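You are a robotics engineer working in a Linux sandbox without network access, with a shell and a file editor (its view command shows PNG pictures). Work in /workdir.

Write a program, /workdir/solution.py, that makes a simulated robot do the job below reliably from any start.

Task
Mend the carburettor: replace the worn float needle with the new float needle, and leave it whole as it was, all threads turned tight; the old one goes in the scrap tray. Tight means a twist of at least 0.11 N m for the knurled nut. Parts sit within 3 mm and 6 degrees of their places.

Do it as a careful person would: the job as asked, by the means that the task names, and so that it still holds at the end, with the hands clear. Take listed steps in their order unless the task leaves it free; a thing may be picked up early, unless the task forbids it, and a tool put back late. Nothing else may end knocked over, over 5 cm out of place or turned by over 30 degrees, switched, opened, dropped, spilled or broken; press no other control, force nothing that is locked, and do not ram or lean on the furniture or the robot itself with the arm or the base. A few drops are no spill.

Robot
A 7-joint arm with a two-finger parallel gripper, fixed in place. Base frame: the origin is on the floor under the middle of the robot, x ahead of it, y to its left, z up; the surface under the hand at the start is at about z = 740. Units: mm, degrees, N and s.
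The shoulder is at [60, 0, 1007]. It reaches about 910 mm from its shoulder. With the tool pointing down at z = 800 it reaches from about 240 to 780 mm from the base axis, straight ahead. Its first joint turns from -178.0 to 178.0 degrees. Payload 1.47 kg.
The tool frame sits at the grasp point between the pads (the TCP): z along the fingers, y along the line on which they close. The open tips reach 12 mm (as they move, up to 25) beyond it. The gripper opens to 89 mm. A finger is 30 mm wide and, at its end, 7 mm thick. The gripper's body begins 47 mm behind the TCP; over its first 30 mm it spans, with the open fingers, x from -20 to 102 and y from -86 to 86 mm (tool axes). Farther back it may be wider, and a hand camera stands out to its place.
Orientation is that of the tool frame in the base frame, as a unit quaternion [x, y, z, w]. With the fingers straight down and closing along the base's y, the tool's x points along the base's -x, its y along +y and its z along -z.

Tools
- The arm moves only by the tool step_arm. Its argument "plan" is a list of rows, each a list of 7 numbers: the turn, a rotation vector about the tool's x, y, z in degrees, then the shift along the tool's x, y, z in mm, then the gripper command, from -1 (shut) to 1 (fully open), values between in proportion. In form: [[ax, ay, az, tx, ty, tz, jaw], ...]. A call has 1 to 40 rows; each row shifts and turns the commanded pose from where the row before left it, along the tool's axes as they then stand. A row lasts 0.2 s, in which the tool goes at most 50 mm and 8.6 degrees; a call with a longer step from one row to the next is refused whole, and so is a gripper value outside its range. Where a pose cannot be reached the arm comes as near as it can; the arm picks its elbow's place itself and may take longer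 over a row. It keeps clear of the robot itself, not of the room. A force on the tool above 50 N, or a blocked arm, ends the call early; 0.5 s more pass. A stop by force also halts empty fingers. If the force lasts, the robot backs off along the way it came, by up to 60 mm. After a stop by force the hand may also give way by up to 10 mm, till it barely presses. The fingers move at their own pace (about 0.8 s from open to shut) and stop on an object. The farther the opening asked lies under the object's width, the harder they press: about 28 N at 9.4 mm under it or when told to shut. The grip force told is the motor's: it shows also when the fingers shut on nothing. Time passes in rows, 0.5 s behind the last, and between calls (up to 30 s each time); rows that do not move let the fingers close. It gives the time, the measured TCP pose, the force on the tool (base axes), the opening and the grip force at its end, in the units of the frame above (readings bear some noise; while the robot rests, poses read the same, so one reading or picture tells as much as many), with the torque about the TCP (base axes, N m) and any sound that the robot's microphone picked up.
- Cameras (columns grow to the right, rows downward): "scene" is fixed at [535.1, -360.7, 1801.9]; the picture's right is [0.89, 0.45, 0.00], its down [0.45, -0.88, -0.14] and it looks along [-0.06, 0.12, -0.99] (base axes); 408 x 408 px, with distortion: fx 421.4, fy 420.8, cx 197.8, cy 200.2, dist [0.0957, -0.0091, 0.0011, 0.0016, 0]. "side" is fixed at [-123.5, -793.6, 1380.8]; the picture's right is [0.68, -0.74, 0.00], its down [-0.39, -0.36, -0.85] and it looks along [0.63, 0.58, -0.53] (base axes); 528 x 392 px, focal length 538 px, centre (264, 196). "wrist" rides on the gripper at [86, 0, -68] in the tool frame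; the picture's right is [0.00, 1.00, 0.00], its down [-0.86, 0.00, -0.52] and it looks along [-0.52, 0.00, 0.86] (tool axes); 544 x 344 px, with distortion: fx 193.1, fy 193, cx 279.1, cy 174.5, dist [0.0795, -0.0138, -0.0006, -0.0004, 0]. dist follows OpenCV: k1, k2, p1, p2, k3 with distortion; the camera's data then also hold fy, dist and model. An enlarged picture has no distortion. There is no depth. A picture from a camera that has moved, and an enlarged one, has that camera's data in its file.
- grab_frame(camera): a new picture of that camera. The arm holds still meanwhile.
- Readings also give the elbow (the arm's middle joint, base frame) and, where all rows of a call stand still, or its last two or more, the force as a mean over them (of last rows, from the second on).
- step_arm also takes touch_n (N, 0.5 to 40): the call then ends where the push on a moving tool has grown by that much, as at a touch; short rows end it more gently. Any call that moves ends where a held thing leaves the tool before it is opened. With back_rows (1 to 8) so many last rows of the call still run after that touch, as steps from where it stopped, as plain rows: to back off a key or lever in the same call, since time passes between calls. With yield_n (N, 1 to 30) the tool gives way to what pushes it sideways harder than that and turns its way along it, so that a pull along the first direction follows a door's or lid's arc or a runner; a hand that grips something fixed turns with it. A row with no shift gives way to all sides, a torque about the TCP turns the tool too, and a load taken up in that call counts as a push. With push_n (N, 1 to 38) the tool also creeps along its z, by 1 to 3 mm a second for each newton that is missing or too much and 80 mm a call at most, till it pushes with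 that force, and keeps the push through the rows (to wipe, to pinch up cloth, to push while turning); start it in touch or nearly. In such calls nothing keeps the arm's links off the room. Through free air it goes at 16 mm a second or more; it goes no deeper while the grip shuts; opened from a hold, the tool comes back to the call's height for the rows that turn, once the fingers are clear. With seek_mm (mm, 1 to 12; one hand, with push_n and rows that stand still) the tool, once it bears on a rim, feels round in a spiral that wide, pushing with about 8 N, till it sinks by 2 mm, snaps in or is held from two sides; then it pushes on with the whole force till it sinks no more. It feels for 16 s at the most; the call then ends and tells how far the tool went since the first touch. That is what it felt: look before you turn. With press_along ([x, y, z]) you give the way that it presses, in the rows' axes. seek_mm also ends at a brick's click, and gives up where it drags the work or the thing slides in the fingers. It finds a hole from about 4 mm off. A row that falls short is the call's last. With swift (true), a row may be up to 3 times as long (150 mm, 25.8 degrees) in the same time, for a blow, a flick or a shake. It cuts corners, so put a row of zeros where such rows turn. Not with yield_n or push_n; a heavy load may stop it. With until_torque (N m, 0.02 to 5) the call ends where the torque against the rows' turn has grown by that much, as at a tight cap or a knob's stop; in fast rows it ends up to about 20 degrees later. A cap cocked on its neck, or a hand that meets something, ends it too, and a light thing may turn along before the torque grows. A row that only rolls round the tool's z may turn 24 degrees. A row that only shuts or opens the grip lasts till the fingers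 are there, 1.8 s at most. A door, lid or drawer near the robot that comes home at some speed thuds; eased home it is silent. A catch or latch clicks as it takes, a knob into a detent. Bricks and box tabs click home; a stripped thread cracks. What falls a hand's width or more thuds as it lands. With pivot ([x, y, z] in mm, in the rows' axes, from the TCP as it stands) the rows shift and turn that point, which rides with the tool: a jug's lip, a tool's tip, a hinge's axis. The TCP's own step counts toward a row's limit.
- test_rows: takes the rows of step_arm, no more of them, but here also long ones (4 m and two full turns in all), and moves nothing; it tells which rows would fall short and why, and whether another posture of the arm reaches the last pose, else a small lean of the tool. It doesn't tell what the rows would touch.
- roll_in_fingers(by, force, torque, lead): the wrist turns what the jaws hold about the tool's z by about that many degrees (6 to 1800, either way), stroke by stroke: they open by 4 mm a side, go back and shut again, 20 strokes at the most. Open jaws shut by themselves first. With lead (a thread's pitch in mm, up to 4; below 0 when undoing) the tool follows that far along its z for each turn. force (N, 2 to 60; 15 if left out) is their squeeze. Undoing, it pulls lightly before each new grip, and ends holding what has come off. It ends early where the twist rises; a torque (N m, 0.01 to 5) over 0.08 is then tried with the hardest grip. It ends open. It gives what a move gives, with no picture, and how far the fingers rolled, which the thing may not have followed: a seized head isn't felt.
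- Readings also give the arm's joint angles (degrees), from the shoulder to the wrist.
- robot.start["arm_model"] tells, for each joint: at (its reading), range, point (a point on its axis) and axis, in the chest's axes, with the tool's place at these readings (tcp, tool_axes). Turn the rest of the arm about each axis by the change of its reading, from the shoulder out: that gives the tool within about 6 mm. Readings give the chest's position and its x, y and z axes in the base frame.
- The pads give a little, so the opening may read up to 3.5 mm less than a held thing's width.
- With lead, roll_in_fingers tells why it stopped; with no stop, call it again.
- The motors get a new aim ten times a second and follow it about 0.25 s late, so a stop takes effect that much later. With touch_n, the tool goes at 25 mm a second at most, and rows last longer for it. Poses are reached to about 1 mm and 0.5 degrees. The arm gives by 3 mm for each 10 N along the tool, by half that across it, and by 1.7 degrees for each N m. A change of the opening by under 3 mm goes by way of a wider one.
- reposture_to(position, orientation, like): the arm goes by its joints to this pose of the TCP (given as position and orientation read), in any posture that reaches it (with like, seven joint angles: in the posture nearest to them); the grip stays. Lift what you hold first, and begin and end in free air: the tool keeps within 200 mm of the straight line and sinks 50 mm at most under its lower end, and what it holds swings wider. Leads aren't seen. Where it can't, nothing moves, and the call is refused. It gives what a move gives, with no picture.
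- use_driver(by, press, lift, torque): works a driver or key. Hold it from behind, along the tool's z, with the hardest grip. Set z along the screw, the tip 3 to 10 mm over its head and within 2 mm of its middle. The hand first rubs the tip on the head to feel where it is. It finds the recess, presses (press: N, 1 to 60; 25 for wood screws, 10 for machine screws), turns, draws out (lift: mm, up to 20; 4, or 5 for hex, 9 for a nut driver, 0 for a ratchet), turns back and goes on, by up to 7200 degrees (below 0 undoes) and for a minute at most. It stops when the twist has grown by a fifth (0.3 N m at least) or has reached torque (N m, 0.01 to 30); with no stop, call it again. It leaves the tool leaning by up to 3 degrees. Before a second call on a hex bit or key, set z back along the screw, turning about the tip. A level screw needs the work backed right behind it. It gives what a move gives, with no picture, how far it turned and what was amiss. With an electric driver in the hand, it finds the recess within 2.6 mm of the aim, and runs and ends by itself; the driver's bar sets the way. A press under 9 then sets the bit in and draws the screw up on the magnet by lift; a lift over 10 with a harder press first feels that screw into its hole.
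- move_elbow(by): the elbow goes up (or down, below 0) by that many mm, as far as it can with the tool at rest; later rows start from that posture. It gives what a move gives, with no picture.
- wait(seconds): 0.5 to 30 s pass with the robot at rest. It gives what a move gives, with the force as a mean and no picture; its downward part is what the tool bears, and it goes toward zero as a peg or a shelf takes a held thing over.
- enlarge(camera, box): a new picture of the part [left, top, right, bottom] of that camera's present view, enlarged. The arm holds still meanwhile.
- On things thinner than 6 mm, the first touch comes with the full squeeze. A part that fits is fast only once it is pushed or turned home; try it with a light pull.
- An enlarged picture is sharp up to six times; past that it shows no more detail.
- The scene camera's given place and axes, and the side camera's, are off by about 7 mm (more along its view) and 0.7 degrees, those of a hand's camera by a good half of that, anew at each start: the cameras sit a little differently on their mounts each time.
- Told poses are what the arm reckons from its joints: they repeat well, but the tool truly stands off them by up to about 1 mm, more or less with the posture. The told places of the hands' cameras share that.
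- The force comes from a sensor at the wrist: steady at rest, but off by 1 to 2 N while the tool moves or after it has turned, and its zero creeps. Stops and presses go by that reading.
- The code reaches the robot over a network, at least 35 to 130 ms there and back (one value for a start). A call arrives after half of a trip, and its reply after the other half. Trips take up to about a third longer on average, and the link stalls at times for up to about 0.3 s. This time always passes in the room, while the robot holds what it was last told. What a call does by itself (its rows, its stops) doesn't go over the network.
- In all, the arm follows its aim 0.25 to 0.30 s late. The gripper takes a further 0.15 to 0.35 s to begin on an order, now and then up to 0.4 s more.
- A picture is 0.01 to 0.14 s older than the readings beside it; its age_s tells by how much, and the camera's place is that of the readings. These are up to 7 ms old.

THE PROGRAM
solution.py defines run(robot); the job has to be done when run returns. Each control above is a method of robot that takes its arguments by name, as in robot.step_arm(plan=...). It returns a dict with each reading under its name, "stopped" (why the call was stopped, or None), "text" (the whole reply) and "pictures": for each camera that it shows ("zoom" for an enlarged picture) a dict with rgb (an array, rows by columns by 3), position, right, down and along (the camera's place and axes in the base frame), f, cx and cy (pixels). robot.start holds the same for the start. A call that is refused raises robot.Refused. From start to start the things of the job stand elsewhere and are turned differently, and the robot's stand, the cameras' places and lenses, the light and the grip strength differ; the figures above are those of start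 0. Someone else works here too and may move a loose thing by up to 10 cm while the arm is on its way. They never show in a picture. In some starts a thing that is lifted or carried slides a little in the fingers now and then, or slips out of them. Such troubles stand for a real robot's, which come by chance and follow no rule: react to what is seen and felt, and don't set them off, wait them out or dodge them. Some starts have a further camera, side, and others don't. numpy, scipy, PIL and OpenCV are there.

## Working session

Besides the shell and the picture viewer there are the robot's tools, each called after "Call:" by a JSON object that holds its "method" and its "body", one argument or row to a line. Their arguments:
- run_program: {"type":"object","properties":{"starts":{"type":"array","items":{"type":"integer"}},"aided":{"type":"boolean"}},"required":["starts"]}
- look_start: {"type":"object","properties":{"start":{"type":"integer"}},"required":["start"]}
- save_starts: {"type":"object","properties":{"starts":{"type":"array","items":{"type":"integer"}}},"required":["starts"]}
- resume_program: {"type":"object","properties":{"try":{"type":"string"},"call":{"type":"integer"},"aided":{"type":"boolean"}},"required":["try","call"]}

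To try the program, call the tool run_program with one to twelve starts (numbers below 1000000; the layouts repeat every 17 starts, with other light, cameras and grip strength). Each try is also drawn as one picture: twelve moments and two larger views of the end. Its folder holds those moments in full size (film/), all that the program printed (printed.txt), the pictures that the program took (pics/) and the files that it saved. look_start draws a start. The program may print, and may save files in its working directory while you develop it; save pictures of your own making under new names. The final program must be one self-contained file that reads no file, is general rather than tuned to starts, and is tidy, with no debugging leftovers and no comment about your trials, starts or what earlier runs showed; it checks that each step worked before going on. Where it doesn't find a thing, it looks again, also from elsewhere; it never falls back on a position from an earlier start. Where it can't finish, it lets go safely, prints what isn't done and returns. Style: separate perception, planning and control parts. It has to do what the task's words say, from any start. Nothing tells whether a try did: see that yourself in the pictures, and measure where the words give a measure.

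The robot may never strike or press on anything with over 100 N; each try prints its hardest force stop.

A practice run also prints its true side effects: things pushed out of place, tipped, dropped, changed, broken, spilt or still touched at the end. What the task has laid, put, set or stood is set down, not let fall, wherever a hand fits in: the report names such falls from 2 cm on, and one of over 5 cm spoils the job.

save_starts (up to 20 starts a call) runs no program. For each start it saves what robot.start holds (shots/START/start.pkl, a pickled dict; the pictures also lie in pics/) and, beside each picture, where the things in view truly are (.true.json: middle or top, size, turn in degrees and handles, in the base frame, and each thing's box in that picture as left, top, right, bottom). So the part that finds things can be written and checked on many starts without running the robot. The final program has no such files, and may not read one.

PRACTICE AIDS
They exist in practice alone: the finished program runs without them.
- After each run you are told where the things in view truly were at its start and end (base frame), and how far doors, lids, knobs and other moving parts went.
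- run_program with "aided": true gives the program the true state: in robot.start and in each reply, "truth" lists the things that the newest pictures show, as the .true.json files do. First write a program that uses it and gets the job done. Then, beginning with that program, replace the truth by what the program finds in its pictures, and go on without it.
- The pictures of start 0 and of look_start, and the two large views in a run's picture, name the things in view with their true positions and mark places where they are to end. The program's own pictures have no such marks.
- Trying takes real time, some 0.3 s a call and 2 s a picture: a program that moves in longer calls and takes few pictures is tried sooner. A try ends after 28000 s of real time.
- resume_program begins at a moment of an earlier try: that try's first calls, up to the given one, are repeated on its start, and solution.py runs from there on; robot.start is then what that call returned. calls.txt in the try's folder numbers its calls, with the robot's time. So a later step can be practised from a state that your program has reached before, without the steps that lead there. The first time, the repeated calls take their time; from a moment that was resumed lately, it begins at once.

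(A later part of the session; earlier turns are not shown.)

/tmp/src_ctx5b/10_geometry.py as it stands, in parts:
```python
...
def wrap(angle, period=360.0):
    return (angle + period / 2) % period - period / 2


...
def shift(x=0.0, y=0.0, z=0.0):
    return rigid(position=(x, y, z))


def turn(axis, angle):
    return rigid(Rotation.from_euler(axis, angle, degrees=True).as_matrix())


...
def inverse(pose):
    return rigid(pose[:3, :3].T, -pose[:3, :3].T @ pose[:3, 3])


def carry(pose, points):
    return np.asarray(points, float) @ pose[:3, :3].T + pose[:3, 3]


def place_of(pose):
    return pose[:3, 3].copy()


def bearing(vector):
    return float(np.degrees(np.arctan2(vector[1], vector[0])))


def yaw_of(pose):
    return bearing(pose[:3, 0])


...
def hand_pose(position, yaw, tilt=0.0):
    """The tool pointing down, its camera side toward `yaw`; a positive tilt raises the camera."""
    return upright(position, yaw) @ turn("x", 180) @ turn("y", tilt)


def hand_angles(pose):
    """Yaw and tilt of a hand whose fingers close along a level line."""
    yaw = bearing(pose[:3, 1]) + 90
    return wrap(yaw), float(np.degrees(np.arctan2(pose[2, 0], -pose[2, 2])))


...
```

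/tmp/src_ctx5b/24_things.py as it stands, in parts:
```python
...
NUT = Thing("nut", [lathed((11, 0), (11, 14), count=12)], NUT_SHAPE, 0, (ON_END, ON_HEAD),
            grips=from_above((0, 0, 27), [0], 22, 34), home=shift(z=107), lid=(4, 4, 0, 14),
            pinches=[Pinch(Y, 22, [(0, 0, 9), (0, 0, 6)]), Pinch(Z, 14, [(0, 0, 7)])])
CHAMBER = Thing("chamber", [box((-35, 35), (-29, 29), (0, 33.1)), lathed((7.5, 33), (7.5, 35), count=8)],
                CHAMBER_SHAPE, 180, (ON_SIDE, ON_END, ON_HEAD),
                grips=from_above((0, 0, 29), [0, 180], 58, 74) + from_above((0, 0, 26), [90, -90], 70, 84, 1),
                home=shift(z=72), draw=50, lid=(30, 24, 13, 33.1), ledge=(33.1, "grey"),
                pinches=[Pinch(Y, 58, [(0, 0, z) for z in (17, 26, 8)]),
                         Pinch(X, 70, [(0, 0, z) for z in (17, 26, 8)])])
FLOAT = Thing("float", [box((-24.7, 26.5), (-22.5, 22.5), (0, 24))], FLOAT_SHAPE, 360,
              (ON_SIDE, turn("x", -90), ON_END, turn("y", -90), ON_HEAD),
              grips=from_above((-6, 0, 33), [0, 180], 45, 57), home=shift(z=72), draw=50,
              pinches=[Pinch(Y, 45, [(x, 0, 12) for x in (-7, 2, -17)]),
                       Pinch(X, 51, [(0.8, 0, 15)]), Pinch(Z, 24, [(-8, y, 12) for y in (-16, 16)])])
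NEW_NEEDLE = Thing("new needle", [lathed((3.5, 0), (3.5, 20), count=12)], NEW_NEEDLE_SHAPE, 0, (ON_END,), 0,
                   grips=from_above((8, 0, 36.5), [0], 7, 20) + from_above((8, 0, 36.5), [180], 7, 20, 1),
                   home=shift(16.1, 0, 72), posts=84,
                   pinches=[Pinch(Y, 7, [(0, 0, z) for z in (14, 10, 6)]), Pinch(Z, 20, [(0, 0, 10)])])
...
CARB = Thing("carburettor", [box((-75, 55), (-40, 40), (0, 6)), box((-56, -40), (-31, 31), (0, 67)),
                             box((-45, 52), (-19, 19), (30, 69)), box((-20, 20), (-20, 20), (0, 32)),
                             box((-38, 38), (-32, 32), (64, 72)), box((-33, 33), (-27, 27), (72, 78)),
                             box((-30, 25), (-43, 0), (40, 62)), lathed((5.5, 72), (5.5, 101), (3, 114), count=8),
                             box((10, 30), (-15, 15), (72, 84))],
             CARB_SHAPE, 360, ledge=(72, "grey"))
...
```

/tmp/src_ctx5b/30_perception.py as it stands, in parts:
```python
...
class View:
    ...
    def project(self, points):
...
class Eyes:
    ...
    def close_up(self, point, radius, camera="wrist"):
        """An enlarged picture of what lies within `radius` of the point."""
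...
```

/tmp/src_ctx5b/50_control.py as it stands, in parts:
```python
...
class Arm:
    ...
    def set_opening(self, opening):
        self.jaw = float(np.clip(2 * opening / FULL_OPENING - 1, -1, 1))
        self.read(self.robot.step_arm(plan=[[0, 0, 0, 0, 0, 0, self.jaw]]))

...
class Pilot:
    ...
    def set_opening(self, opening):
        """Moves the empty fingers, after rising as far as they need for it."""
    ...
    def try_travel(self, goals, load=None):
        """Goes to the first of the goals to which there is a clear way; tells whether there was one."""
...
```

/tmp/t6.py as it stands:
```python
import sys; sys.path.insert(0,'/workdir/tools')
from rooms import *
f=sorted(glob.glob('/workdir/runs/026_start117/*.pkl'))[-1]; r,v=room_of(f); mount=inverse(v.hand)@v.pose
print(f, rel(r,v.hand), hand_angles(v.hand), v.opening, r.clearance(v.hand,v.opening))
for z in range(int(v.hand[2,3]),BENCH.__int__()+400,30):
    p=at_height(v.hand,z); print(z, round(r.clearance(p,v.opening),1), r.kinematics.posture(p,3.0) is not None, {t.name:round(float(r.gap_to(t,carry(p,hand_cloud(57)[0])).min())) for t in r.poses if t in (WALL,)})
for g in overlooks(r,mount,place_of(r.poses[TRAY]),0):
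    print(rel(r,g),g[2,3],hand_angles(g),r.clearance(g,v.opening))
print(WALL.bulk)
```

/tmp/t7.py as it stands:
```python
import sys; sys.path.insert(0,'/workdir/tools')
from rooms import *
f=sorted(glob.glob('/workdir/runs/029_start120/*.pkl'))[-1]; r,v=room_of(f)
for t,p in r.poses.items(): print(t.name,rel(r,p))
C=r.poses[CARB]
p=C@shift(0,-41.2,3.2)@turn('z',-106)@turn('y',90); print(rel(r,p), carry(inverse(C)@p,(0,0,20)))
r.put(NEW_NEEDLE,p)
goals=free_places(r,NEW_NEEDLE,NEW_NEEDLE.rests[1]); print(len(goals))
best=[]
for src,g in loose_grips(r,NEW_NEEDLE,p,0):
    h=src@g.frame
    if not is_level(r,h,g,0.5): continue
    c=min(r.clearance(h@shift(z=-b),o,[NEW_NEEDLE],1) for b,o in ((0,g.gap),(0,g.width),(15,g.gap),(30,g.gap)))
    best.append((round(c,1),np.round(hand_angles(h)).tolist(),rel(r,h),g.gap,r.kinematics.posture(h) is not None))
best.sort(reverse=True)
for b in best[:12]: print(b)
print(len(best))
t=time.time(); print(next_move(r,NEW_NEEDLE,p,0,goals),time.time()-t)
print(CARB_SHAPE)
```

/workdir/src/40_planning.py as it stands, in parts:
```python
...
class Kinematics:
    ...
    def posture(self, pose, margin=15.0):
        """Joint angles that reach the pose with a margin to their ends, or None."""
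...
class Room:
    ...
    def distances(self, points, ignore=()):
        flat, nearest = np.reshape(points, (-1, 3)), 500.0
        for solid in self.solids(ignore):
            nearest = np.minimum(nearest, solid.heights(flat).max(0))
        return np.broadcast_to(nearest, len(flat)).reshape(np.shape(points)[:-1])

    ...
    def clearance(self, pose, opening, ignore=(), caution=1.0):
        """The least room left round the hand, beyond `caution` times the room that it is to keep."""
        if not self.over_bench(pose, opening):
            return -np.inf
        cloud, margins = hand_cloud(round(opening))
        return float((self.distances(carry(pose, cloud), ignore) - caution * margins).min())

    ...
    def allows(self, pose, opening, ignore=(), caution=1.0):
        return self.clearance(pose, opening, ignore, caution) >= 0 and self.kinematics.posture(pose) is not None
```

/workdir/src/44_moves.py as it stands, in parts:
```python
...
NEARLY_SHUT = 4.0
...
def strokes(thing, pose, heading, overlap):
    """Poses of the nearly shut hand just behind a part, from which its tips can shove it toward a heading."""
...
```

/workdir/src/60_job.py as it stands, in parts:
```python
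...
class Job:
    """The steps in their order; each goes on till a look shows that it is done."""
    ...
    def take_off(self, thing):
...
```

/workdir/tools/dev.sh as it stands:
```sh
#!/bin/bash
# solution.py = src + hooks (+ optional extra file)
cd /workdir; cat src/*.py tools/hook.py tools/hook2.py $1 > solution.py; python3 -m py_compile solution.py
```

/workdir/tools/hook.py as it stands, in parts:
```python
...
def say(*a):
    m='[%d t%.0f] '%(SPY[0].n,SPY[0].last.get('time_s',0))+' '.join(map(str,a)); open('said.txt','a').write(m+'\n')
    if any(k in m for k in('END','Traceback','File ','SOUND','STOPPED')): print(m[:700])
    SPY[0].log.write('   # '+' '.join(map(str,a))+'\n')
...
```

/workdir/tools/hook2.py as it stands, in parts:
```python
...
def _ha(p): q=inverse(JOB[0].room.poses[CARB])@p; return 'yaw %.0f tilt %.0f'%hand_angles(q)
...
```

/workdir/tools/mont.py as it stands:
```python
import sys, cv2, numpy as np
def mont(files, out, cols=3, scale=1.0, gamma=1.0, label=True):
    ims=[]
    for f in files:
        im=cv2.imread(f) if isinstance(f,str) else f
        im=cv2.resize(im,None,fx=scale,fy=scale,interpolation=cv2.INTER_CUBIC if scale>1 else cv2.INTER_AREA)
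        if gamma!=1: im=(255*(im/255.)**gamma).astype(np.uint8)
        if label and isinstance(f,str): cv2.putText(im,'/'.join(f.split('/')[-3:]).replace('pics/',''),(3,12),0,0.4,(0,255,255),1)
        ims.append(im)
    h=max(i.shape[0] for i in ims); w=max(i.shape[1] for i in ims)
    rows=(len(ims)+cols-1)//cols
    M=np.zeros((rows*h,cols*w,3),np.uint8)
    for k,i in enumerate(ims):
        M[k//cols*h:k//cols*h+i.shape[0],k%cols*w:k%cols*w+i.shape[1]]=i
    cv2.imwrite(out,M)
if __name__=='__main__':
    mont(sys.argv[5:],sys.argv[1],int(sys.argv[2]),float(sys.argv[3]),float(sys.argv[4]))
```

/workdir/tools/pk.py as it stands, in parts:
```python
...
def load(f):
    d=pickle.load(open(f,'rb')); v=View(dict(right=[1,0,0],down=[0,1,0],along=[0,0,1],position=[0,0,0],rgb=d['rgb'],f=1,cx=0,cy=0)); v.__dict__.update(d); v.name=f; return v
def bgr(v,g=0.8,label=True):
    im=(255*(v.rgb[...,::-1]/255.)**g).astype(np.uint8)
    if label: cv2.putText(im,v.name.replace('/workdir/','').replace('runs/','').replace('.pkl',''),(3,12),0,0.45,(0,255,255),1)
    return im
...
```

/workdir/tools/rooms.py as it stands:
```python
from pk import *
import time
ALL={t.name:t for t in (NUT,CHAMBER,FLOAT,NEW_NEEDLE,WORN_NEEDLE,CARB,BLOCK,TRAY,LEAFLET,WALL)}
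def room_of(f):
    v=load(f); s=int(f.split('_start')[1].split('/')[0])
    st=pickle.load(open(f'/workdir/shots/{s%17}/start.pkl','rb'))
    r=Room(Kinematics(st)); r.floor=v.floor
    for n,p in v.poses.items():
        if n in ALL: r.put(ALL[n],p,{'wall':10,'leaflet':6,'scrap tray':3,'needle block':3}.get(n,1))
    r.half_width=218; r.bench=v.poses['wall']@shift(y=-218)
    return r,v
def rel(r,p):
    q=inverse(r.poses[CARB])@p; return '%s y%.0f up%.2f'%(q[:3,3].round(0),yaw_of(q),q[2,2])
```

View /tmp/a.png

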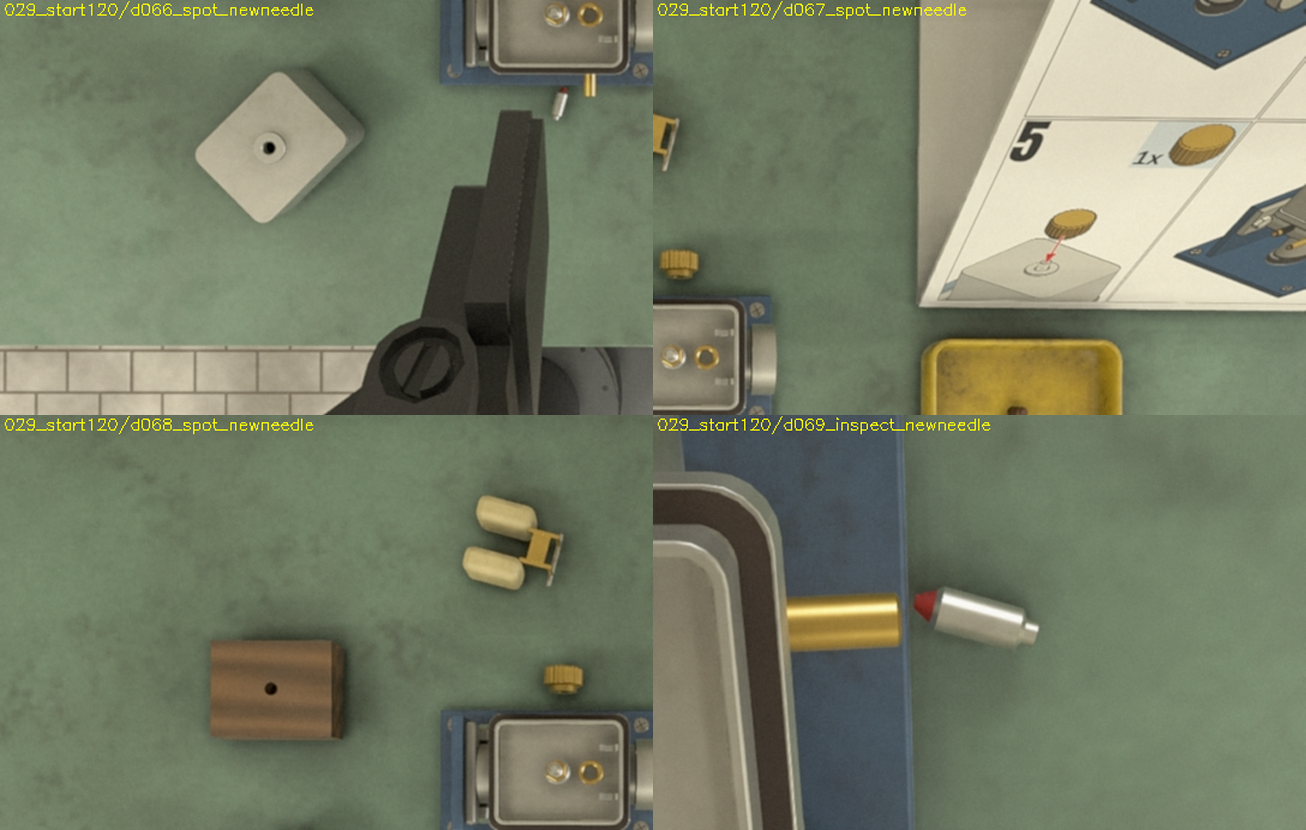

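```bash
cd /workdir && cat >> /tmp/t7.py <<'EOF'
print('-----')
thing=NEW_NEEDLE; room=r; pose=p
corners = carry(pose, thing.corners)
spare = min(room.distances(corners, [thing]).min(), 1.0) - 1.5
print('spare',spare)
for overlap in (4,-0.5):
  for turned in range(0,360,15):
    heading = bearing(pose[:3, 1]) + turned
    way = carry(turn("z", heading), (35, 0, 0))
    slides = [shift(*share * way) for share in np.linspace(0, 1, 4)]
    path = np.array([carry(slide, corners) for slide in slides])
    d=room.distances(path, [thing]).min()
    if d<spare: continue
    res=[]
    for start in strokes(thing,pose,heading,overlap):
        c=min(min(room.clearance(shift(z=rise) @ start, NEARLY_SHUT) for rise in (0, 15, 30)),min(room.clearance(slide @ start, NEARLY_SHUT, [thing]) for slide in slides))
        res.append((round(c,1),np.round(hand_angles(start)).tolist(),room.kinematics.posture(start) is not None))
    res.sort(reverse=True)
    print(overlap,round(wrap(heading-yaw_of(C))),round(d,1),res[:3])
EOF
python3 /tmp/t7.py 2>&1 | sed -n '/-----/,$p' | cut -c1-200; ls tools; ls shots | head -30 | tr '\n' ' '
```

```text
-----
spare -2.2594001337242844
4 -16 -0.8 [(-5.2, [-151.0, 0.0], False), (-6.9, [29.0, 0.0], True), (-11.5, [29.0, 20.0], False)]
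4 -1 -0.8 [(-0.9, [44.0, 0.0], True), (-3.0, [-136.0, 0.0], False), (-6.3, [-136.0, 0.0], False)]
4 179 -1.4 [(-7.5, [44.0, 0.0], True), (-7.5, [-136.0, 0.0], False), (-11.6, [44.0, 0.0], True)]
4 -166 -0.8 [(-10.8, [59.0, 0.0], True), (-10.8, [-121.0, 0.0], True), (-11.6, [59.0, 0.0], True)]
4 -151 -0.8 [(-11.6, [74.0, 0.0], True), (-11.6, [-106.0, 0.0], True), (-11.7, [74.0, 0.0], True)]
4 -136 -0.8 [(-12.3, [-1.0, 45.0], True), (-12.3, [-1.0, 45.0], True), (-12.8, [179.0, -15.0], True)]
4 -121 -0.8 [(-12.3, [14.0, 45.0], True), (-12.3, [14.0, 45.0], True), (-12.3, [14.0, 45.0], True)]
4 -106 -0.8 [(-11.6, [29.0, 45.0], False), (-11.7, [29.0, 45.0], False), (-12.6, [29.0, 45.0], False)]
4 -91 -0.8 [(-11.6, [44.0, 45.0], False), (-11.6, [44.0, 45.0], False), (-11.6, [44.0, 45.0], False)]
4 -76 -0.8 [(-11.6, [59.0, 45.0], True), (-12.1, [59.0, 45.0], True), (-12.9, [59.0, 45.0], True)]
4 -61 -0.8 [(-12.3, [74.0, 45.0], True), (-12.3, [74.0, 45.0], True), (-12.3, [74.0, 45.0], True)]
4 -46 -0.8 [(-11.7, [179.0, 0.0], True), (-11.7, [-1.0, 0.0], True), (-12.3, [89.0, 45.0], True)]
4 -31 -0.8 [(-11.6, [14.0, 0.0], True), (-11.6, [-166.0, 0.0], True), (-11.7, [14.0, 0.0], True)]
-0.5 -16 -0.8 [(-1.5, [-151.0, 0.0], False), (-3.4, [29.0, 0.0], True), (-10.6, [29.0, 20.0], False)]
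-0.5 -1 -0.8 [(1.1, [-136.0, 0.0], False), (-0.3, [44.0, 0.0], True), (-6.3, [-136.0, 0.0], False)]
-0.5 179 -1.4 [(-4.2, [44.0, 0.0], True), (-8.2, [-136.0, 0.0], False), (-11.5, [44.0, 20.0], False)]
-0.5 -166 -0.8 [(-6.9, [59.0, 0.0], True), (-8.7, [-121.0, 0.0], True), (-11.6, [59.0, 0.0], True)]
-0.5 -151 -0.8 [(-10.3, [74.0, 0.0], True), (-10.3, [-106.0, 0.0], True), (-11.7, [74.0, 0.0], True)]
-0.5 -136 -0.8 [(-11.3, [89.0, 45.0], True), (-11.4, [89.0, 45.0], True), (-11.4, [89.0, 45.0], True)]
-0.5 -121 -0.8 [(-11.4, [104.0, 45.0], True), (-11.5, [104.0, 45.0], True), (-12.3, [104.0, 45.0], True)]
-0.5 -106 -0.8 [(-11.6, [29.0, 45.0], False), (-11.7, [29.0, 45.0], False), (-12.8, [-151.0, -15.0], False)]
-0.5 -91 -0.8 [(-11.5, [44.0, 45.0], False), (-11.6, [44.0, 45.0], False), (-11.6, [44.0, 45.0], False)]
-0.5 -76 -0.8 [(-11.6, [59.0, 45.0], True), (-12.1, [59.0, 45.0], True), (-13.1, [-121.0, -15.0], False)]
-0.5 -61 -0.8 [(-12.3, [74.0, 45.0], True), (-12.3, [74.0, 45.0], True), (-12.8, [-106.0, -15.0], False)]
-0.5 -46 -0.8 [(-11.7, [179.0, 0.0], True), (-11.7, [-1.0, 0.0], True), (-12.3, [89.0, 45.0], True)]
-0.5 -31 -0.8 [(-11.6, [14.0, 0.0], True), (-11.6, [-166.0, 0.0], True), (-11.7, [14.0, 0.0], True)]
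ba.py
dev.sh
devlib.py
ed.py
exp.sh
hook.py
hook2.py
lst.py
mk.sh
mont.py
orth.py
pk.py
plane.py
rep.py
rooms.py
slips.py
t1.py
t10.py
t11.py
t12.py
t13.py
t14.py
t15.py
t16.py
t17.py
t18.py
t19.py
t2.py
t20.py
t21.py
t22.py
t23.py
t24.py
t25.py
t26.py
t27.py
t28.py
t3.py
t4.py
t5.py
t6.py
t7.py
t8.py
t9.py
t_kin.py
tumble.py
0 1 10 11 12 13 14 15 16 2 3 4 5 6 7 8 9 
```

```bash
cd /workdir && grep -n "nut" runs/029_start116/said.txt | head -8 | cut -c1-170; ls runs/029_start116/ | sed -n 22,45p | tr '\n' ' '; python3 - <<'EOF'
import sys; sys.path.insert(0,'/workdir/tools')
from rooms import *
# low views of the carburettor
c=[]
for f in glob.glob('/workdir/runs/029_*/d*inspect*.pkl')+glob.glob('/workdir/runs/026_*/d*inspect*.pkl')+glob.glob('/workdir/runs/029_*/d*check*.pkl'):
    d=pickle.load(open(f,'rb'))
    if 'carburettor' not in d.get('poses',{}): continue
    e=carry(inverse(d['poses']['carburettor']),d['pose'][:3,3]); a=d['pose'][:3,2]
    to=carry(d['poses']['carburettor'],(0,0,45))-d['pose'][:3,3]
    if a@to/np.linalg.norm(to)>0.95: c.append((round(float(np.degrees(np.arctan2(e[2]-45,np.hypot(*e[:2]))))),e.round().tolist(),f[14:]))
c.sort()
for k in c[:12]: print(k)
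EOF
```

```text
13:[68 t139] confirm nut 0.63 [  0.    0.  106.9] y0 up1.00  d023
18:[137 t270] recognise nut 0.48 [  9.  -80.1   0.6] y43 up1.00  true tilt None next 0.44/0 d025
19:[143 t278] recognise nut 0.64 [ 16.8 -77.1  11.4] y-165 up0.00  true tilt None next 0.61/0 d027
51:[294 t549] recognise nut 0.59 [ 17.3 -77.8  11.5] y-165 up0.00  true tilt None next 0.53/0 d064
52:[300 t566] take nut yaw 105 tilt 40 op 14.1
53:[302 t569] slide_in_hand nut 0.60 shift [ 3.7  0.  -2.4]  d066
54:[304 t573] lower nut [ -25.1 -115.    11.6] y-135 up0.00 yaw 135 tilt 40 short 5.3
55:[312 t584] recognise nut 0.63 [ -24.  -115.9   11.6] y-134 up0.00  true tilt None next 0.55/0 d067
d020_inspect_newneedle.pkl d021_inspect_newneedle.pkl d022_inspect_newneedle.pkl d023_inspect_nut.pkl d024_inspect_nut.pkl d025_inspect_nut.pkl d026_inspect_nut.pkl d027_inspect_nut.pkl d028_inspect_nut.pkl d029_inspect_chamber.pkl d030_inspect_chamber.pkl d031_check_hold_chamber.pkl d032_inspect_chamber.pkl d033_inspect_chamber.pkl d034_inspect_float.pkl d035_inspect_float.pkl d036_check_hold_float.pkl d037_inspect_float.pkl d038_inspect_float.pkl d039_note_loose_furniture.pkl d040_sharpen_scraptray.pkl d041_sharpen_needleblock.pkl d042_inspect_wornneedle.pkl d043_inspect_wornneedle.pkl (41, [-116.0, -81.0, 168.0], '026_start110/d043_inspect_newneedle.pkl')
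(54, [121.0, -1.0, 212.0], '029_start125/d046_check_hold_newneedle.pkl')
(55, [110.0, -1.0, 200.0], '029_start126/d045_check_hold_newneedle.pkl')
(55, [110.0, 0.0, 204.0], '029_start122/d046_check_hold_newneedle.pkl')
(55, [111.0, -2.0, 202.0], '029_start118/d045_check_hold_newneedle.pkl')
(55, [113.0, 2.0, 206.0], '029_start124/d046_check_hold_newneedle.pkl')
(55, [113.0, 3.0, 206.0], '029_start124/d049_check_hold_newneedle.pkl')
(56, [102.0, -2.0, 195.0], '029_start114/d046_check_hold_newneedle.pkl')
(56, [104.0, -1.0, 197.0], '029_start117/d048_check_hold_newneedle.pkl')
(56, [106.0, 1.0, 203.0], '029_start123/d050_check_hold_newneedle.pkl')
(56, [108.0, 4.0, 209.0], '029_start116/d051_check_hold_newneedle.pkl')
(57, [105.0, -2.0, 209.0], '029_start119/d046_check_hold_newneedle.pkl')
```

```bash
cd /workdir && python3 tools/pk.py /tmp/a.png 2 1.1 runs/026_start110/d043_inspect_newneedle.pkl runs/029_start125/d046_check_hold_newneedle.pkl runs/029_start116/d025_inspect_nut.pkl runs/029_start125/d04[1-2]*; ls runs/029_start125/d04[1-2]*
```

```text
runs/029_start125/d041_sharpen_needleblock.pkl
runs/029_start125/d042_inspect_wornneedle.pkl
```

View /tmp/a.png

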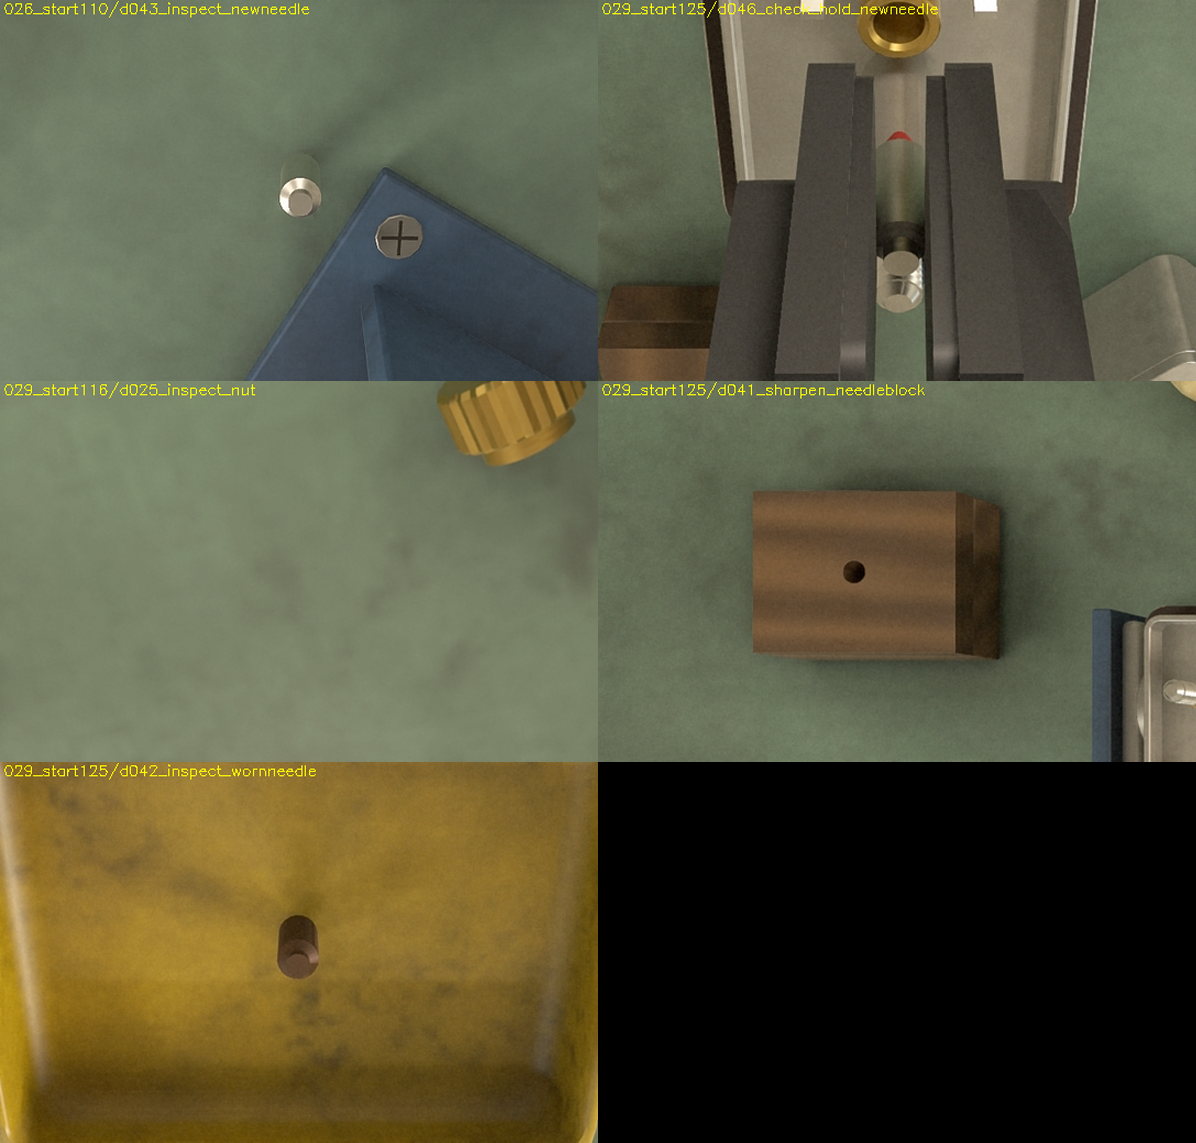

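```bash
cd /workdir && python3 - <<'EOF'
import sys; sys.path.insert(0,'/workdir/tools')
from rooms import *
c=[]
for f in glob.glob('/workdir/runs/0[12]*/d*.pkl')+glob.glob('/workdir/v/s*/*.pkl'):
    if not any(k in f for k in ('measure','inspect','look','sharpen_carb','spot','side')): continue
    try: d=pickle.load(open(f,'rb'))
    except Exception: continue
    if 'carburettor' not in d.get('poses',{}): continue
    C=d['poses']['carburettor']
    e=carry(inverse(C),d['pose'][:3,3])
    if e[1]>-60: continue
    v=load(f) if 0 else None
    q=carry(inverse(d['pose']),carry(C,(0,-35,50)))
    if q[2]<0: continue
    f_=d.get('f') or d.get('focal')
    if f_ is None: print(d.keys()); break
    f_=np.ravel(f_)[0]
    if abs(q[0]/q[2]*f_)<200 and abs(q[1]/q[2]*f_)<120: c.append((round(float(np.degrees(np.arctan2(e[2]-45,-e[1])))),round(f_/q[2],1),e.round().tolist(),f[9:]))
c.sort()
for k in c[:14]: print(k)
EOF
```

```text
(75, np.float64(1.5), [34.0, -101.0, 430.0], 'runs/022_start3/d079_spot_newneedle.pkl')
(75, np.float64(1.5), [34.0, -101.0, 430.0], 'runs/022_start3/d080_spot_newneedle.pkl')
(75, np.float64(1.5), [34.0, -101.0, 430.0], 'runs/022_start3/d081_spot_newneedle.pkl')
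(75, np.float64(1.6), [34.0, -101.0, 430.0], 'runs/022_start3/d078_spot_newneedle.pkl')
(77, np.float64(1.5), [33.0, -86.0, 428.0], 'runs/022_start1/d024_spot_newneedle.pkl')
(77, np.float64(1.5), [33.0, -86.0, 428.0], 'runs/022_start1/d025_spot_newneedle.pkl')
(77, np.float64(1.5), [33.0, -86.0, 428.0], 'runs/022_start1/d026_spot_newneedle.pkl')
(77, np.float64(1.5), [33.0, -86.0, 428.0], 'runs/022_start1/d027_spot_newneedle.pkl')
(81, np.float64(1.4), [-12.0, -62.0, 425.0], 'runs/023_start15/d012_spot_newneedle.pkl')
(81, np.float64(1.4), [-12.0, -62.0, 425.0], 'runs/023_start15/d013_spot_newneedle.pkl')
(81, np.float64(1.5), [-13.0, -60.0, 425.0], 'runs/023_start15/d006_sharpen_carburettor.pkl')
(81, np.float64(1.6), [-12.0, -62.0, 425.0], 'runs/023_start15/d010_spot_newneedle.pkl')
(81, np.float64(1.6), [-12.0, -62.0, 425.0], 'runs/023_start15/d011_spot_newneedle.pkl')
```

```bash
cd /workdir && cat tools/tumble.py; cat tools/hook2.py | cut -c1-220; cat src/52_scout.py
```

```text
# ---- dev experiment: parts are laid on their sides or heads after they come off
import random as _rnd
_to=Job.take_off; _done=set()
def _take_off(s,thing):
    _to(s,thing)
    if thing in _done: return
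    _done.add(thing); rnd=_rnd.Random(int(1000*s.eyes.mount[:3,3].sum())+len(_done)); k=rnd.randrange(1,len(thing.rests)+1); k=min(k,len(thing.rests)-1)
    target=thing.rests[k]; say('TUMBLE',thing.name,'to rest',k)
    def attempt():
        pose=s.scout.locate(thing); now=pose[2,:3]@target[2,:3]
        if now>0.9: return True
        for rest in nearest_rests(thing,target):
            if rest[2,:3]@target[2,:3]>now+0.4:
                for lean in thing.leanings(rest):
                    m=choose_move(s.room,thing,loose_grips(s.room,thing,pose,s.arm.yaw),free_places(s.room,thing,lean))
                    if m: return s.handler.carry_out(thing,m)
        say('TUMBLE no move'); return True
    s.persist(attempt); say('TUMBLE done')
Job.take_off=_take_off
_G=globals(); _last=[None]
def _fo(r,*a,**k): _last[0]=r
_wrap(_G,'fit_outline',_fo)
_wrap(Eyes,'calibrate',lambda r,s:'%.2f %s'%(_last[0].support,place_of(s.mount)))
_wrap(Scout,'feel_floor',lambda r,s:'%.2f'%s.room.floor)
_wrap(Scout,'measure_carburettor',lambda r,s:'%.2f %s z%.1f'%(_last[0].support,terr(CHAMBER,s.room.poses[CHAMBER]),s.room.poses[CARB][2,3]))
_wrap(Scout,'spot',lambda r,s,t,c:t.name+' '+' | '.join('%.2f %s'%(m.score,rel(m.pose)) for m in r))
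_rc=recognise
def recognise(v,t,*a,**k):
    fits=sorted(_rc(v,t,*a,**k),key=lambda f:-f.support); r=likeliest(fits); tr=TRUTH.get(_TN.get(t.name),{})
    say('recognise %s %.2f %s %s true tilt %s next %s %s'%(t.name,r.support,rel(r.pose) if fits else '',terr(t,r.pose),tr.get('tilt'),'%.2f/%.0f'%(fits[1].support,fits[1].pose[2,2]) if len(fits)>1 else '-',v[0].name[:4])
_wrap(_G,'confirm',lambda r,v,t,*a,**k:'%s %.2f %s %s %s'%(t.name,_last[0].support,rel(_last[0].pose),terr(t,_last[0].pose),v[0].name[:4]))
_wrap(_G,'askew',lambda r,v,t,*a,**k:'%s %.2f %s %s %s'%(t.name,r.support,rel(r.pose),terr(t,r.pose),v[0].name[:4]))
_wrap(Pilot,'try_travel',lambda r,*a,**k:None if r else 'NO WAY')
def _ha(p): q=inverse(JOB[0].room.poses[CARB])@p; return 'yaw %.0f tilt %.0f'%hand_angles(q)
_wrap(Handler,'take',lambda r,s,t,src,g:'%s %s op %.1f'%(t.name,_ha(src@g.frame),s.arm.opening))
_wrap(_G,'slide_in_hand',lambda r,v,t,p:'%s %.2f shift %s %s %s'%(t.name,_last[0].support,r,terr(t,_last[0].pose),v.name[:4]))
_wrap(Handler,'lower',lambda r,s,goal:'%s %s %s short %.1f'%(s.thing.name,rel(goal),_ha(goal@s.grip.frame),r))
_wrap(_G,'tip_astray',lambda r,v,p:'%.2f %s %s'%(r,terr(NEW_NEEDLE,p),v.name[:4]))
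_wrap(Handler,'shove',lambda r,s,t,m:'SHOVE %s %s'%(_ha(m.start),m.way))
_wrap(Handler,'recover',lambda r,s:'done')
_wrap(Scout,'note_loose_furniture',lambda r,s:' '.join('%s %s'%(t.name,rel(s.room.poses[t])[:-7]) for t in r))
for _n in ('undo','do_up','start_thread'): _wrap(Wrench,_n,lambda r,s:'done range %.0f'%(s.high-s.low))
_wrap(Pilot,'travel',lambda *a:None)
_run=run
def run(robot):
    robot=spy(robot); _i=Job.__init__
    def init(s,r): _i(s,r); JOB[0]=s
    Job.__init__=init
    t0=_time.process_time()
    try: _run(robot)
    except Exception: say(_tb.format_exc()[-900:])
    say('END cpu %.0f j3max %.0f j7max %.0f'%(_time.process_time()-t0,*SPY[0].jm))
_st=Arm.settle
def _settle(s):
    e=inverse(s.aim)@s.pose; SPY[0].log.write('   # aim error %s %s\n'%(place_of(s.pose)-place_of(s.aim),Rotation.from_matrix(e[:3,:3]).as_rotvec(degrees=True))); _st(s)
Arm.settle=_settle
Guess = namedtuple("Guess", "pose radius exact", defaults=(22.0, False))


class Scout:
    """Moves the hand camera about to find things, and notes them in the room."""

    def __init__(self, arm, eyes, room, pilot):
        self.arm, self.eyes, self.room, self.pilot = arm, eyes, room, pilot

    # ---- The first survey ----

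    def survey(self):
        """Finds the bench and everything that stands on it."""
        for guess in self.carburettor_guesses():
            for hand in islice(overlooks(self.room, self.eyes.mount, place_of(guess), yaw_of(guess) + 90), 1):
                self.swing_to(hand)
                if self.note_furniture():
                    self.eyes.calibrate()
                    self.note_furniture()
                    self.note_loose_furniture()
                    self.room.put(NEW_NEEDLE, self.spot(NEW_NEEDLE, 1)[0].pose, 8)
                    self.feel_floor()
                    self.measure_carburettor()
                    return
        raise Trouble("the carburettor is nowhere to be seen")

    def carburettor_guesses(self):
        """Its likeliest places in the first pictures, then places all round the robot."""
        matches = []
        for camera, picture in self.eyes.first.items():
            plan = Plan([self.eyes.view_of(camera, picture)], SHOULDER, 750, 5)
            matches += plan.search(CARB.shape, all_round())
        yield from (match.pose for match in sorted(matches, key=lambda match: -match.score))
        for azimuth in (0, 50, -50, 100, -100, 145, -145):
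            yield upright((*SHOULDER[:2], BENCH), azimuth) @ upright((470, 0, 0), -90)

    def swing_to(self, hand):
        """Goes to a high pose by a way that passes over anything on the bench."""
        height = BENCH + 380
        self.arm.go(at_height(self.arm.aim, max(height, self.arm.aim[2, 3])))
        high = at_height(hand, max(height, hand[2, 3]))
        self.arm.reposture(high, self.room.kinematics.posture(hand))
        self.arm.go(hand)

    def note_furniture(self):
        """Notes what the camera sees from high up; tells whether the carburettor is among it."""
        room, view = self.room, self.eyes.picture()
        plan = Plan([view], place_of(view.pose), 600, 4)
        carb = plan.search(CARB.shape, all_round(step=10))[0]
        if carb.score < 0.3:
            return False
        room.bench, room.half_width = plan.bench()
        room.bench = room.bench @ shift(x=carry(inverse(room.bench), place_of(carb.pose))[0])
        room.put(WALL, room.bench @ shift(y=room.half_width), 10)
        leaflet = plan.footprint(LEAFLET.corners, all_round(step=3, span=180), room.on_bench(plan.points(BENCH), 60))
        if leaflet.score > 0.2:
            room.put(LEAFLET, leaflet.pose, 6)
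        self.note_carburettor(self.sharpen(CARB, carb.pose), 3)
        return True

    def note_loose_furniture(self):
        """Notes the tray and the block, which somebody may have moved; gives those that it sees."""
        room, view = self.room, self.eyes.picture()
        plan = Plan([view], place_of(view.pose), 500, 4)
        matches = {thing: plan.search(thing.shape, attitudes_of(thing, UPRIGHT), room.floor,
                                      allowed=room.on_bench(plan.points(room.floor), 20))[0] for thing in (TRAY, BLOCK)}
        seen = [thing for thing, match in matches.items() if match.score > 0.35]
        for thing in seen:
            room.put(thing, self.sharpen(thing, matches[thing].pose), 3)
        return seen

    def sharpen(self, thing, pose):
        view = self.eyes.close_up(carry(pose, thing.middle), thing.radius + 20)
        return fit_outline([(view, thing.shape)], pose, (9, 9, 0, 0, 0, 10)).pose

    def note_carburettor(self, pose, margin):
        self.room.put(CARB, pose, margin)
        for part in (WORN_NEEDLE, FLOAT, CHAMBER, NUT):
            self.room.put(part, self.room.home(part), margin)

    def feel_floor(self):
        """Touches the bench, to know its height in the arm's own reckoning."""
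        self.arm.set_opening(20)
        reach = tip_reach(20)
        places = (hand_pose(carry(place, (0, 0, reach + 6)), yaw_of(self.room.bench) + 90)
                  for place in free_places(self.room, NUT, UPRIGHT)[::12])
        self.pilot.travel(hand for hand in places if self.room.allows(hand, 20, caution=2.5))
        if not self.arm.feel(shift(z=-12) @ self.arm.aim, 2.0, 1.0):
            raise Trouble("the bench is not where it was seen")
        self.room.floor = self.arm.pose[2, 3] - reach
        self.arm.go(shift(z=26) @ self.arm.aim)

    def measure_carburettor(self):
        pose = at_height(self.room.poses[CARB], self.room.floor)
        top = carry(self.room.home(CHAMBER), box((-35, 35), (-29, 29), [35]))
        views = [view for yaw in (0, 90, 180) for view in self.look(top, 70, yaw_of(pose) + yaw, [CARB, CHAMBER, NUT])]
        fit = fit_outline([(view, CARB.shape) for view in views], pose, (5, 5, 0.5, 0, 0, 4))
        if fit.support < 0.35:
            raise Trouble("the carburettor does not look as it should")
        self.note_carburettor(fit.pose, 1)

    # ---- Finding a loose part ----

    def look(self, points, radius, yaw, ignore):
        """A close picture of the points from the free side that is nearest to a yaw, in a list; or none."""
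        hands = vantages(self.room, self.eyes.mount, points, 165, yaw, self.arm.opening, ignore)
        return [self.eyes.close_up(points.mean(0), radius)] if self.pilot.try_travel(hands) else []

    def look_twice(self, thing, middle, radius):
        """Close pictures of a part's place from two sides."""
        points = middle + 0.3 * thing.radius * box((-1, 1), (-1, 1), [0])
        ignore = [other for other, solids in self.room.obstacles.items()
                  if other is thing or any(solid.heights(points).max(0).min() < 2 for solid in solids)]
        views = self.look(points, radius, self.arm.yaw, ignore)
        return views and views + self.look(points, radius, self.arm.yaw + np.copysign(90, self.arm.joints[6]), ignore)

    def overlook(self, point):
        """Takes the camera high over a point; tells whether it could."""
        return self.pilot.try_travel(overlooks(self.room, self.eyes.mount, point, yaw_of(self.room.poses[CARB]) + 90))

    def spot(self, thing, count):
        """The likeliest places of a part, as the camera sees them from high up."""
        room, eye = self.room, place_of(self.arm.pose @ self.eyes.mount)
        below = at_height(shift(*eye) @ turn("z", self.arm.yaw), room.floor)
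        tiles = [self.eyes.close_up(point, 125) for point in carry(below, box((-105, 105), (-170, 170), [0]))]
        plan = Plan(tiles, eye, 340, max(1.1, thing.radius / 12))
        points = plan.points(room.floor + 6)
        allowed = room.on_bench(points, thing.radius / 2) & room.in_sight(eye, points, [thing])
        attitudes = [attitude for rest in thing.rests for attitude in attitudes_of(thing, rest, 30)]
        return plan.search(thing.shape, attitudes, room.floor, count, 2 * thing.radius, allowed)

    def inspect(self, thing, guess, follow=True):
        """Looks closely round a place where the part may be; and again, if it shows at the edge of the pictures."""
        room, middle = self.room, carry(guess.pose, thing.middle)
        floor, ground = room.ground(thing, guess.pose)
        room.put(thing, guess.pose, 8)
        views = self.look_twice(thing, middle + (0, 0, 3), thing.radius + guess.radius)
        if not views:
            return MISS

        def free(points):
            return (room.distances(points, [thing]) > -1) & room.on_bench(points, thing.radius / 3)

        fits = confirm(views, thing, guess.pose) if ground == "grey" and guess.exact else []
        if not fits and ground == "grey" and thing.period:
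            fits = [askew(views, thing, guess.pose)]
        fits = fits or recognise(views, thing, middle, floor, ground, free, guess.radius)
        fit = likeliest(fit for fit in fits if is_plausible(views, thing, fit.pose))
        off_centre = fit.support > 0.35 and np.linalg.norm(carry(fit.pose, thing.middle)[:2] - middle[:2]) > 35
        return self.inspect(thing, Guess(fit.pose), False) if off_centre and follow else fit

    def guesses(self, thing):
        """Where the part was last, its likeliest places all over the bench, and the tops of other things."""
        room = self.room
        points = list(carry(room.poses[CARB], [(0, -20, 0), (150, -60, 0), (-200, 0, 0), (-40, 110, 0), (60, -130, 0)]))
        if thing in room.poses:
            points.insert(0, place_of(room.poses[thing]))
            yield Guess(room.poses[thing], exact=True)
        for count, point in enumerate(points):
            room.remove(thing)
            if self.overlook(point):
                self.note_loose_furniture()
                yield from (Guess(match.pose) for match in self.spot(thing, 3) if match.score > 0.3)
            if count == 0:
                yield Guess(room.home(thing), exact=True)
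                yield from (Guess(at_height(pose, height), 45) for pose, height, _ in room.ledges(thing))

    def locate(self, thing):
        """Where a part is now.  The longer the search, the fainter the best likeness may be."""
        best, last = MISS, self.room.poses.get(thing, UPRIGHT)
        for count, guess in enumerate(self.guesses(thing)):
            best = likeliest([best, self.inspect(thing, guess)])
            if best.support > max(0.47 - 0.006 * count, 0.38):
                pose = min(thing.twins(best.pose, 360), key=lambda twin: angle_between(twin, last))
                self.room.put(thing, self.room.seated(thing, pose))
                return self.room.poses[thing]
        raise Trouble(f"the {thing.name} is nowhere to be seen")

    def locate_tray(self):
        room = self.room
        points = [(0, -20, 0), (200, -40, 0), (-40, 110, 0), (-200, 0, 0)]
        for point in [place_of(room.poses.get(TRAY, room.poses[CARB])), *carry(room.poses[CARB], points)]:
            if self.overlook(point) and TRAY in self.note_loose_furniture():
                return room.poses[TRAY]
        raise Trouble("the scrap tray is nowhere to be seen")
```

```bash
cd /workdir && cat > /tmp/x_views.py <<'EOF'

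def _low_views(s,z,rad,tag):
    C=s.room.poses[CARB]; s.arm.set_opening(80)
    for yaw in (-90,0,180,90):
        hands=[]
        for tilt in (-38,-30,-20):
          for dist in (210,260):
            for dy in (0,15,-15):
                hand=hand_pose((0,0,0),yaw_of(C)+yaw+dy,tilt)
                sight=carry(hand,(-np.sin(np.radians(45)),0,np.cos(np.radians(45))))
                sight=carry(hand,(-np.sin(np.radians(30)),0,np.cos(np.radians(30))))
                eye=carry(C,(0,0,z))-dist*sight
                hand=shift(*eye-place_of(hand@s.eyes.mount))@hand
                if s.room.allows(hand,80,caution=2.5): hands.append(hand)
        if s.pilot.try_travel(hands):
            TAG[0]='%s_%d'%(tag,yaw); s.eyes.close_up(carry(C,(-5,0,z)),rad); TAG[0]=None; say('view',yaw,_ha(s.arm.pose))
def _steps(s):
    return [('a',s.scout.survey),('b',lambda:s.take_off(NUT)),('c',lambda:s.take_off(CHAMBER)),('d',lambda:s.take_off(FLOAT)),('e',s.scrap_worn_needle),('f',lambda:_low_views(s,55,62,'low'))]
Job.steps=_steps
EOF
tools/dev.sh /tmp/x_views.py
```

```text
(no output)
```

Call:
{"method": "run_program", "body": {
  "starts": [7]
}}

```text
start 7: the program ran to its end; ended at 398 s after 211 calls; force stops 0; side effects: none; picture: runs/030_start7/film.png
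truly, at the start (base frame, mm): float chamber middle [453.0, 262.0, 829.0], turned -45.0 degrees; knurled nut middle [453.0, 262.0, 854.0], turned -45.0 degrees; carb scrap top [516.0, 362.0, 744.0], turned -138.0 degrees
truly, at the end (base frame, mm): twin float middle [422.0, 123.0, 752.0], turned 0.0 degrees; float chamber middle [283.0, 324.0, 757.0], turned 0.0 degrees; knurled nut middle [347.0, 197.0, 747.0], turned 17.0 degrees; worn float needle middle [506.0, 351.0, 754.0], turned 11.0 degrees; carb scrap top [516.0, 362.0, 744.0], turned -138.0 degrees; needle block middle [368.0, 417.0, 750.0], turned -45.0 degrees; scrap tray middle [516.0, 362.0, 752.0], turned -138.0 degrees; carburettor leaflet middle [729.0, 145.0, 873.0], turned -46.0 degrees
[211 t398] END cpu 29 j3max 51 j7max 143
```

```bash
cd /workdir && grep view runs/030_start7/said.txt; cat > /tmp/t8.py <<'EOF'
import sys; sys.path.insert(0,'/workdir/tools')
from rooms import *
ims=[]
for f in sorted(glob.glob('/workdir/runs/030_start7/*low*.pkl')):
    v=load(f); C=v.poses['carburettor']; k=1.4
    im=cv2.resize(bgr(v),None,fx=k,fy=k,interpolation=cv2.INTER_CUBIC)
    for b in CARB.bulk:
        px=v.project(carry(C,b)); px=px[0] if isinstance(px,tuple) else px
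        h=cv2.convexHull(np.rint((px+.5)*k).astype(np.int32)); cv2.polylines(im,[h],True,(0,0,255),1)
    ims.append(im)
mont(ims,'/tmp/a.png',2,1)
EOF
python3 /tmp/t8.py
```

```text
[203 t381] view -90 yaw -75 tilt -38
[207 t386] view 0 yaw -15 tilt -38
[210 t397] view 180 yaw 180 tilt -38
```

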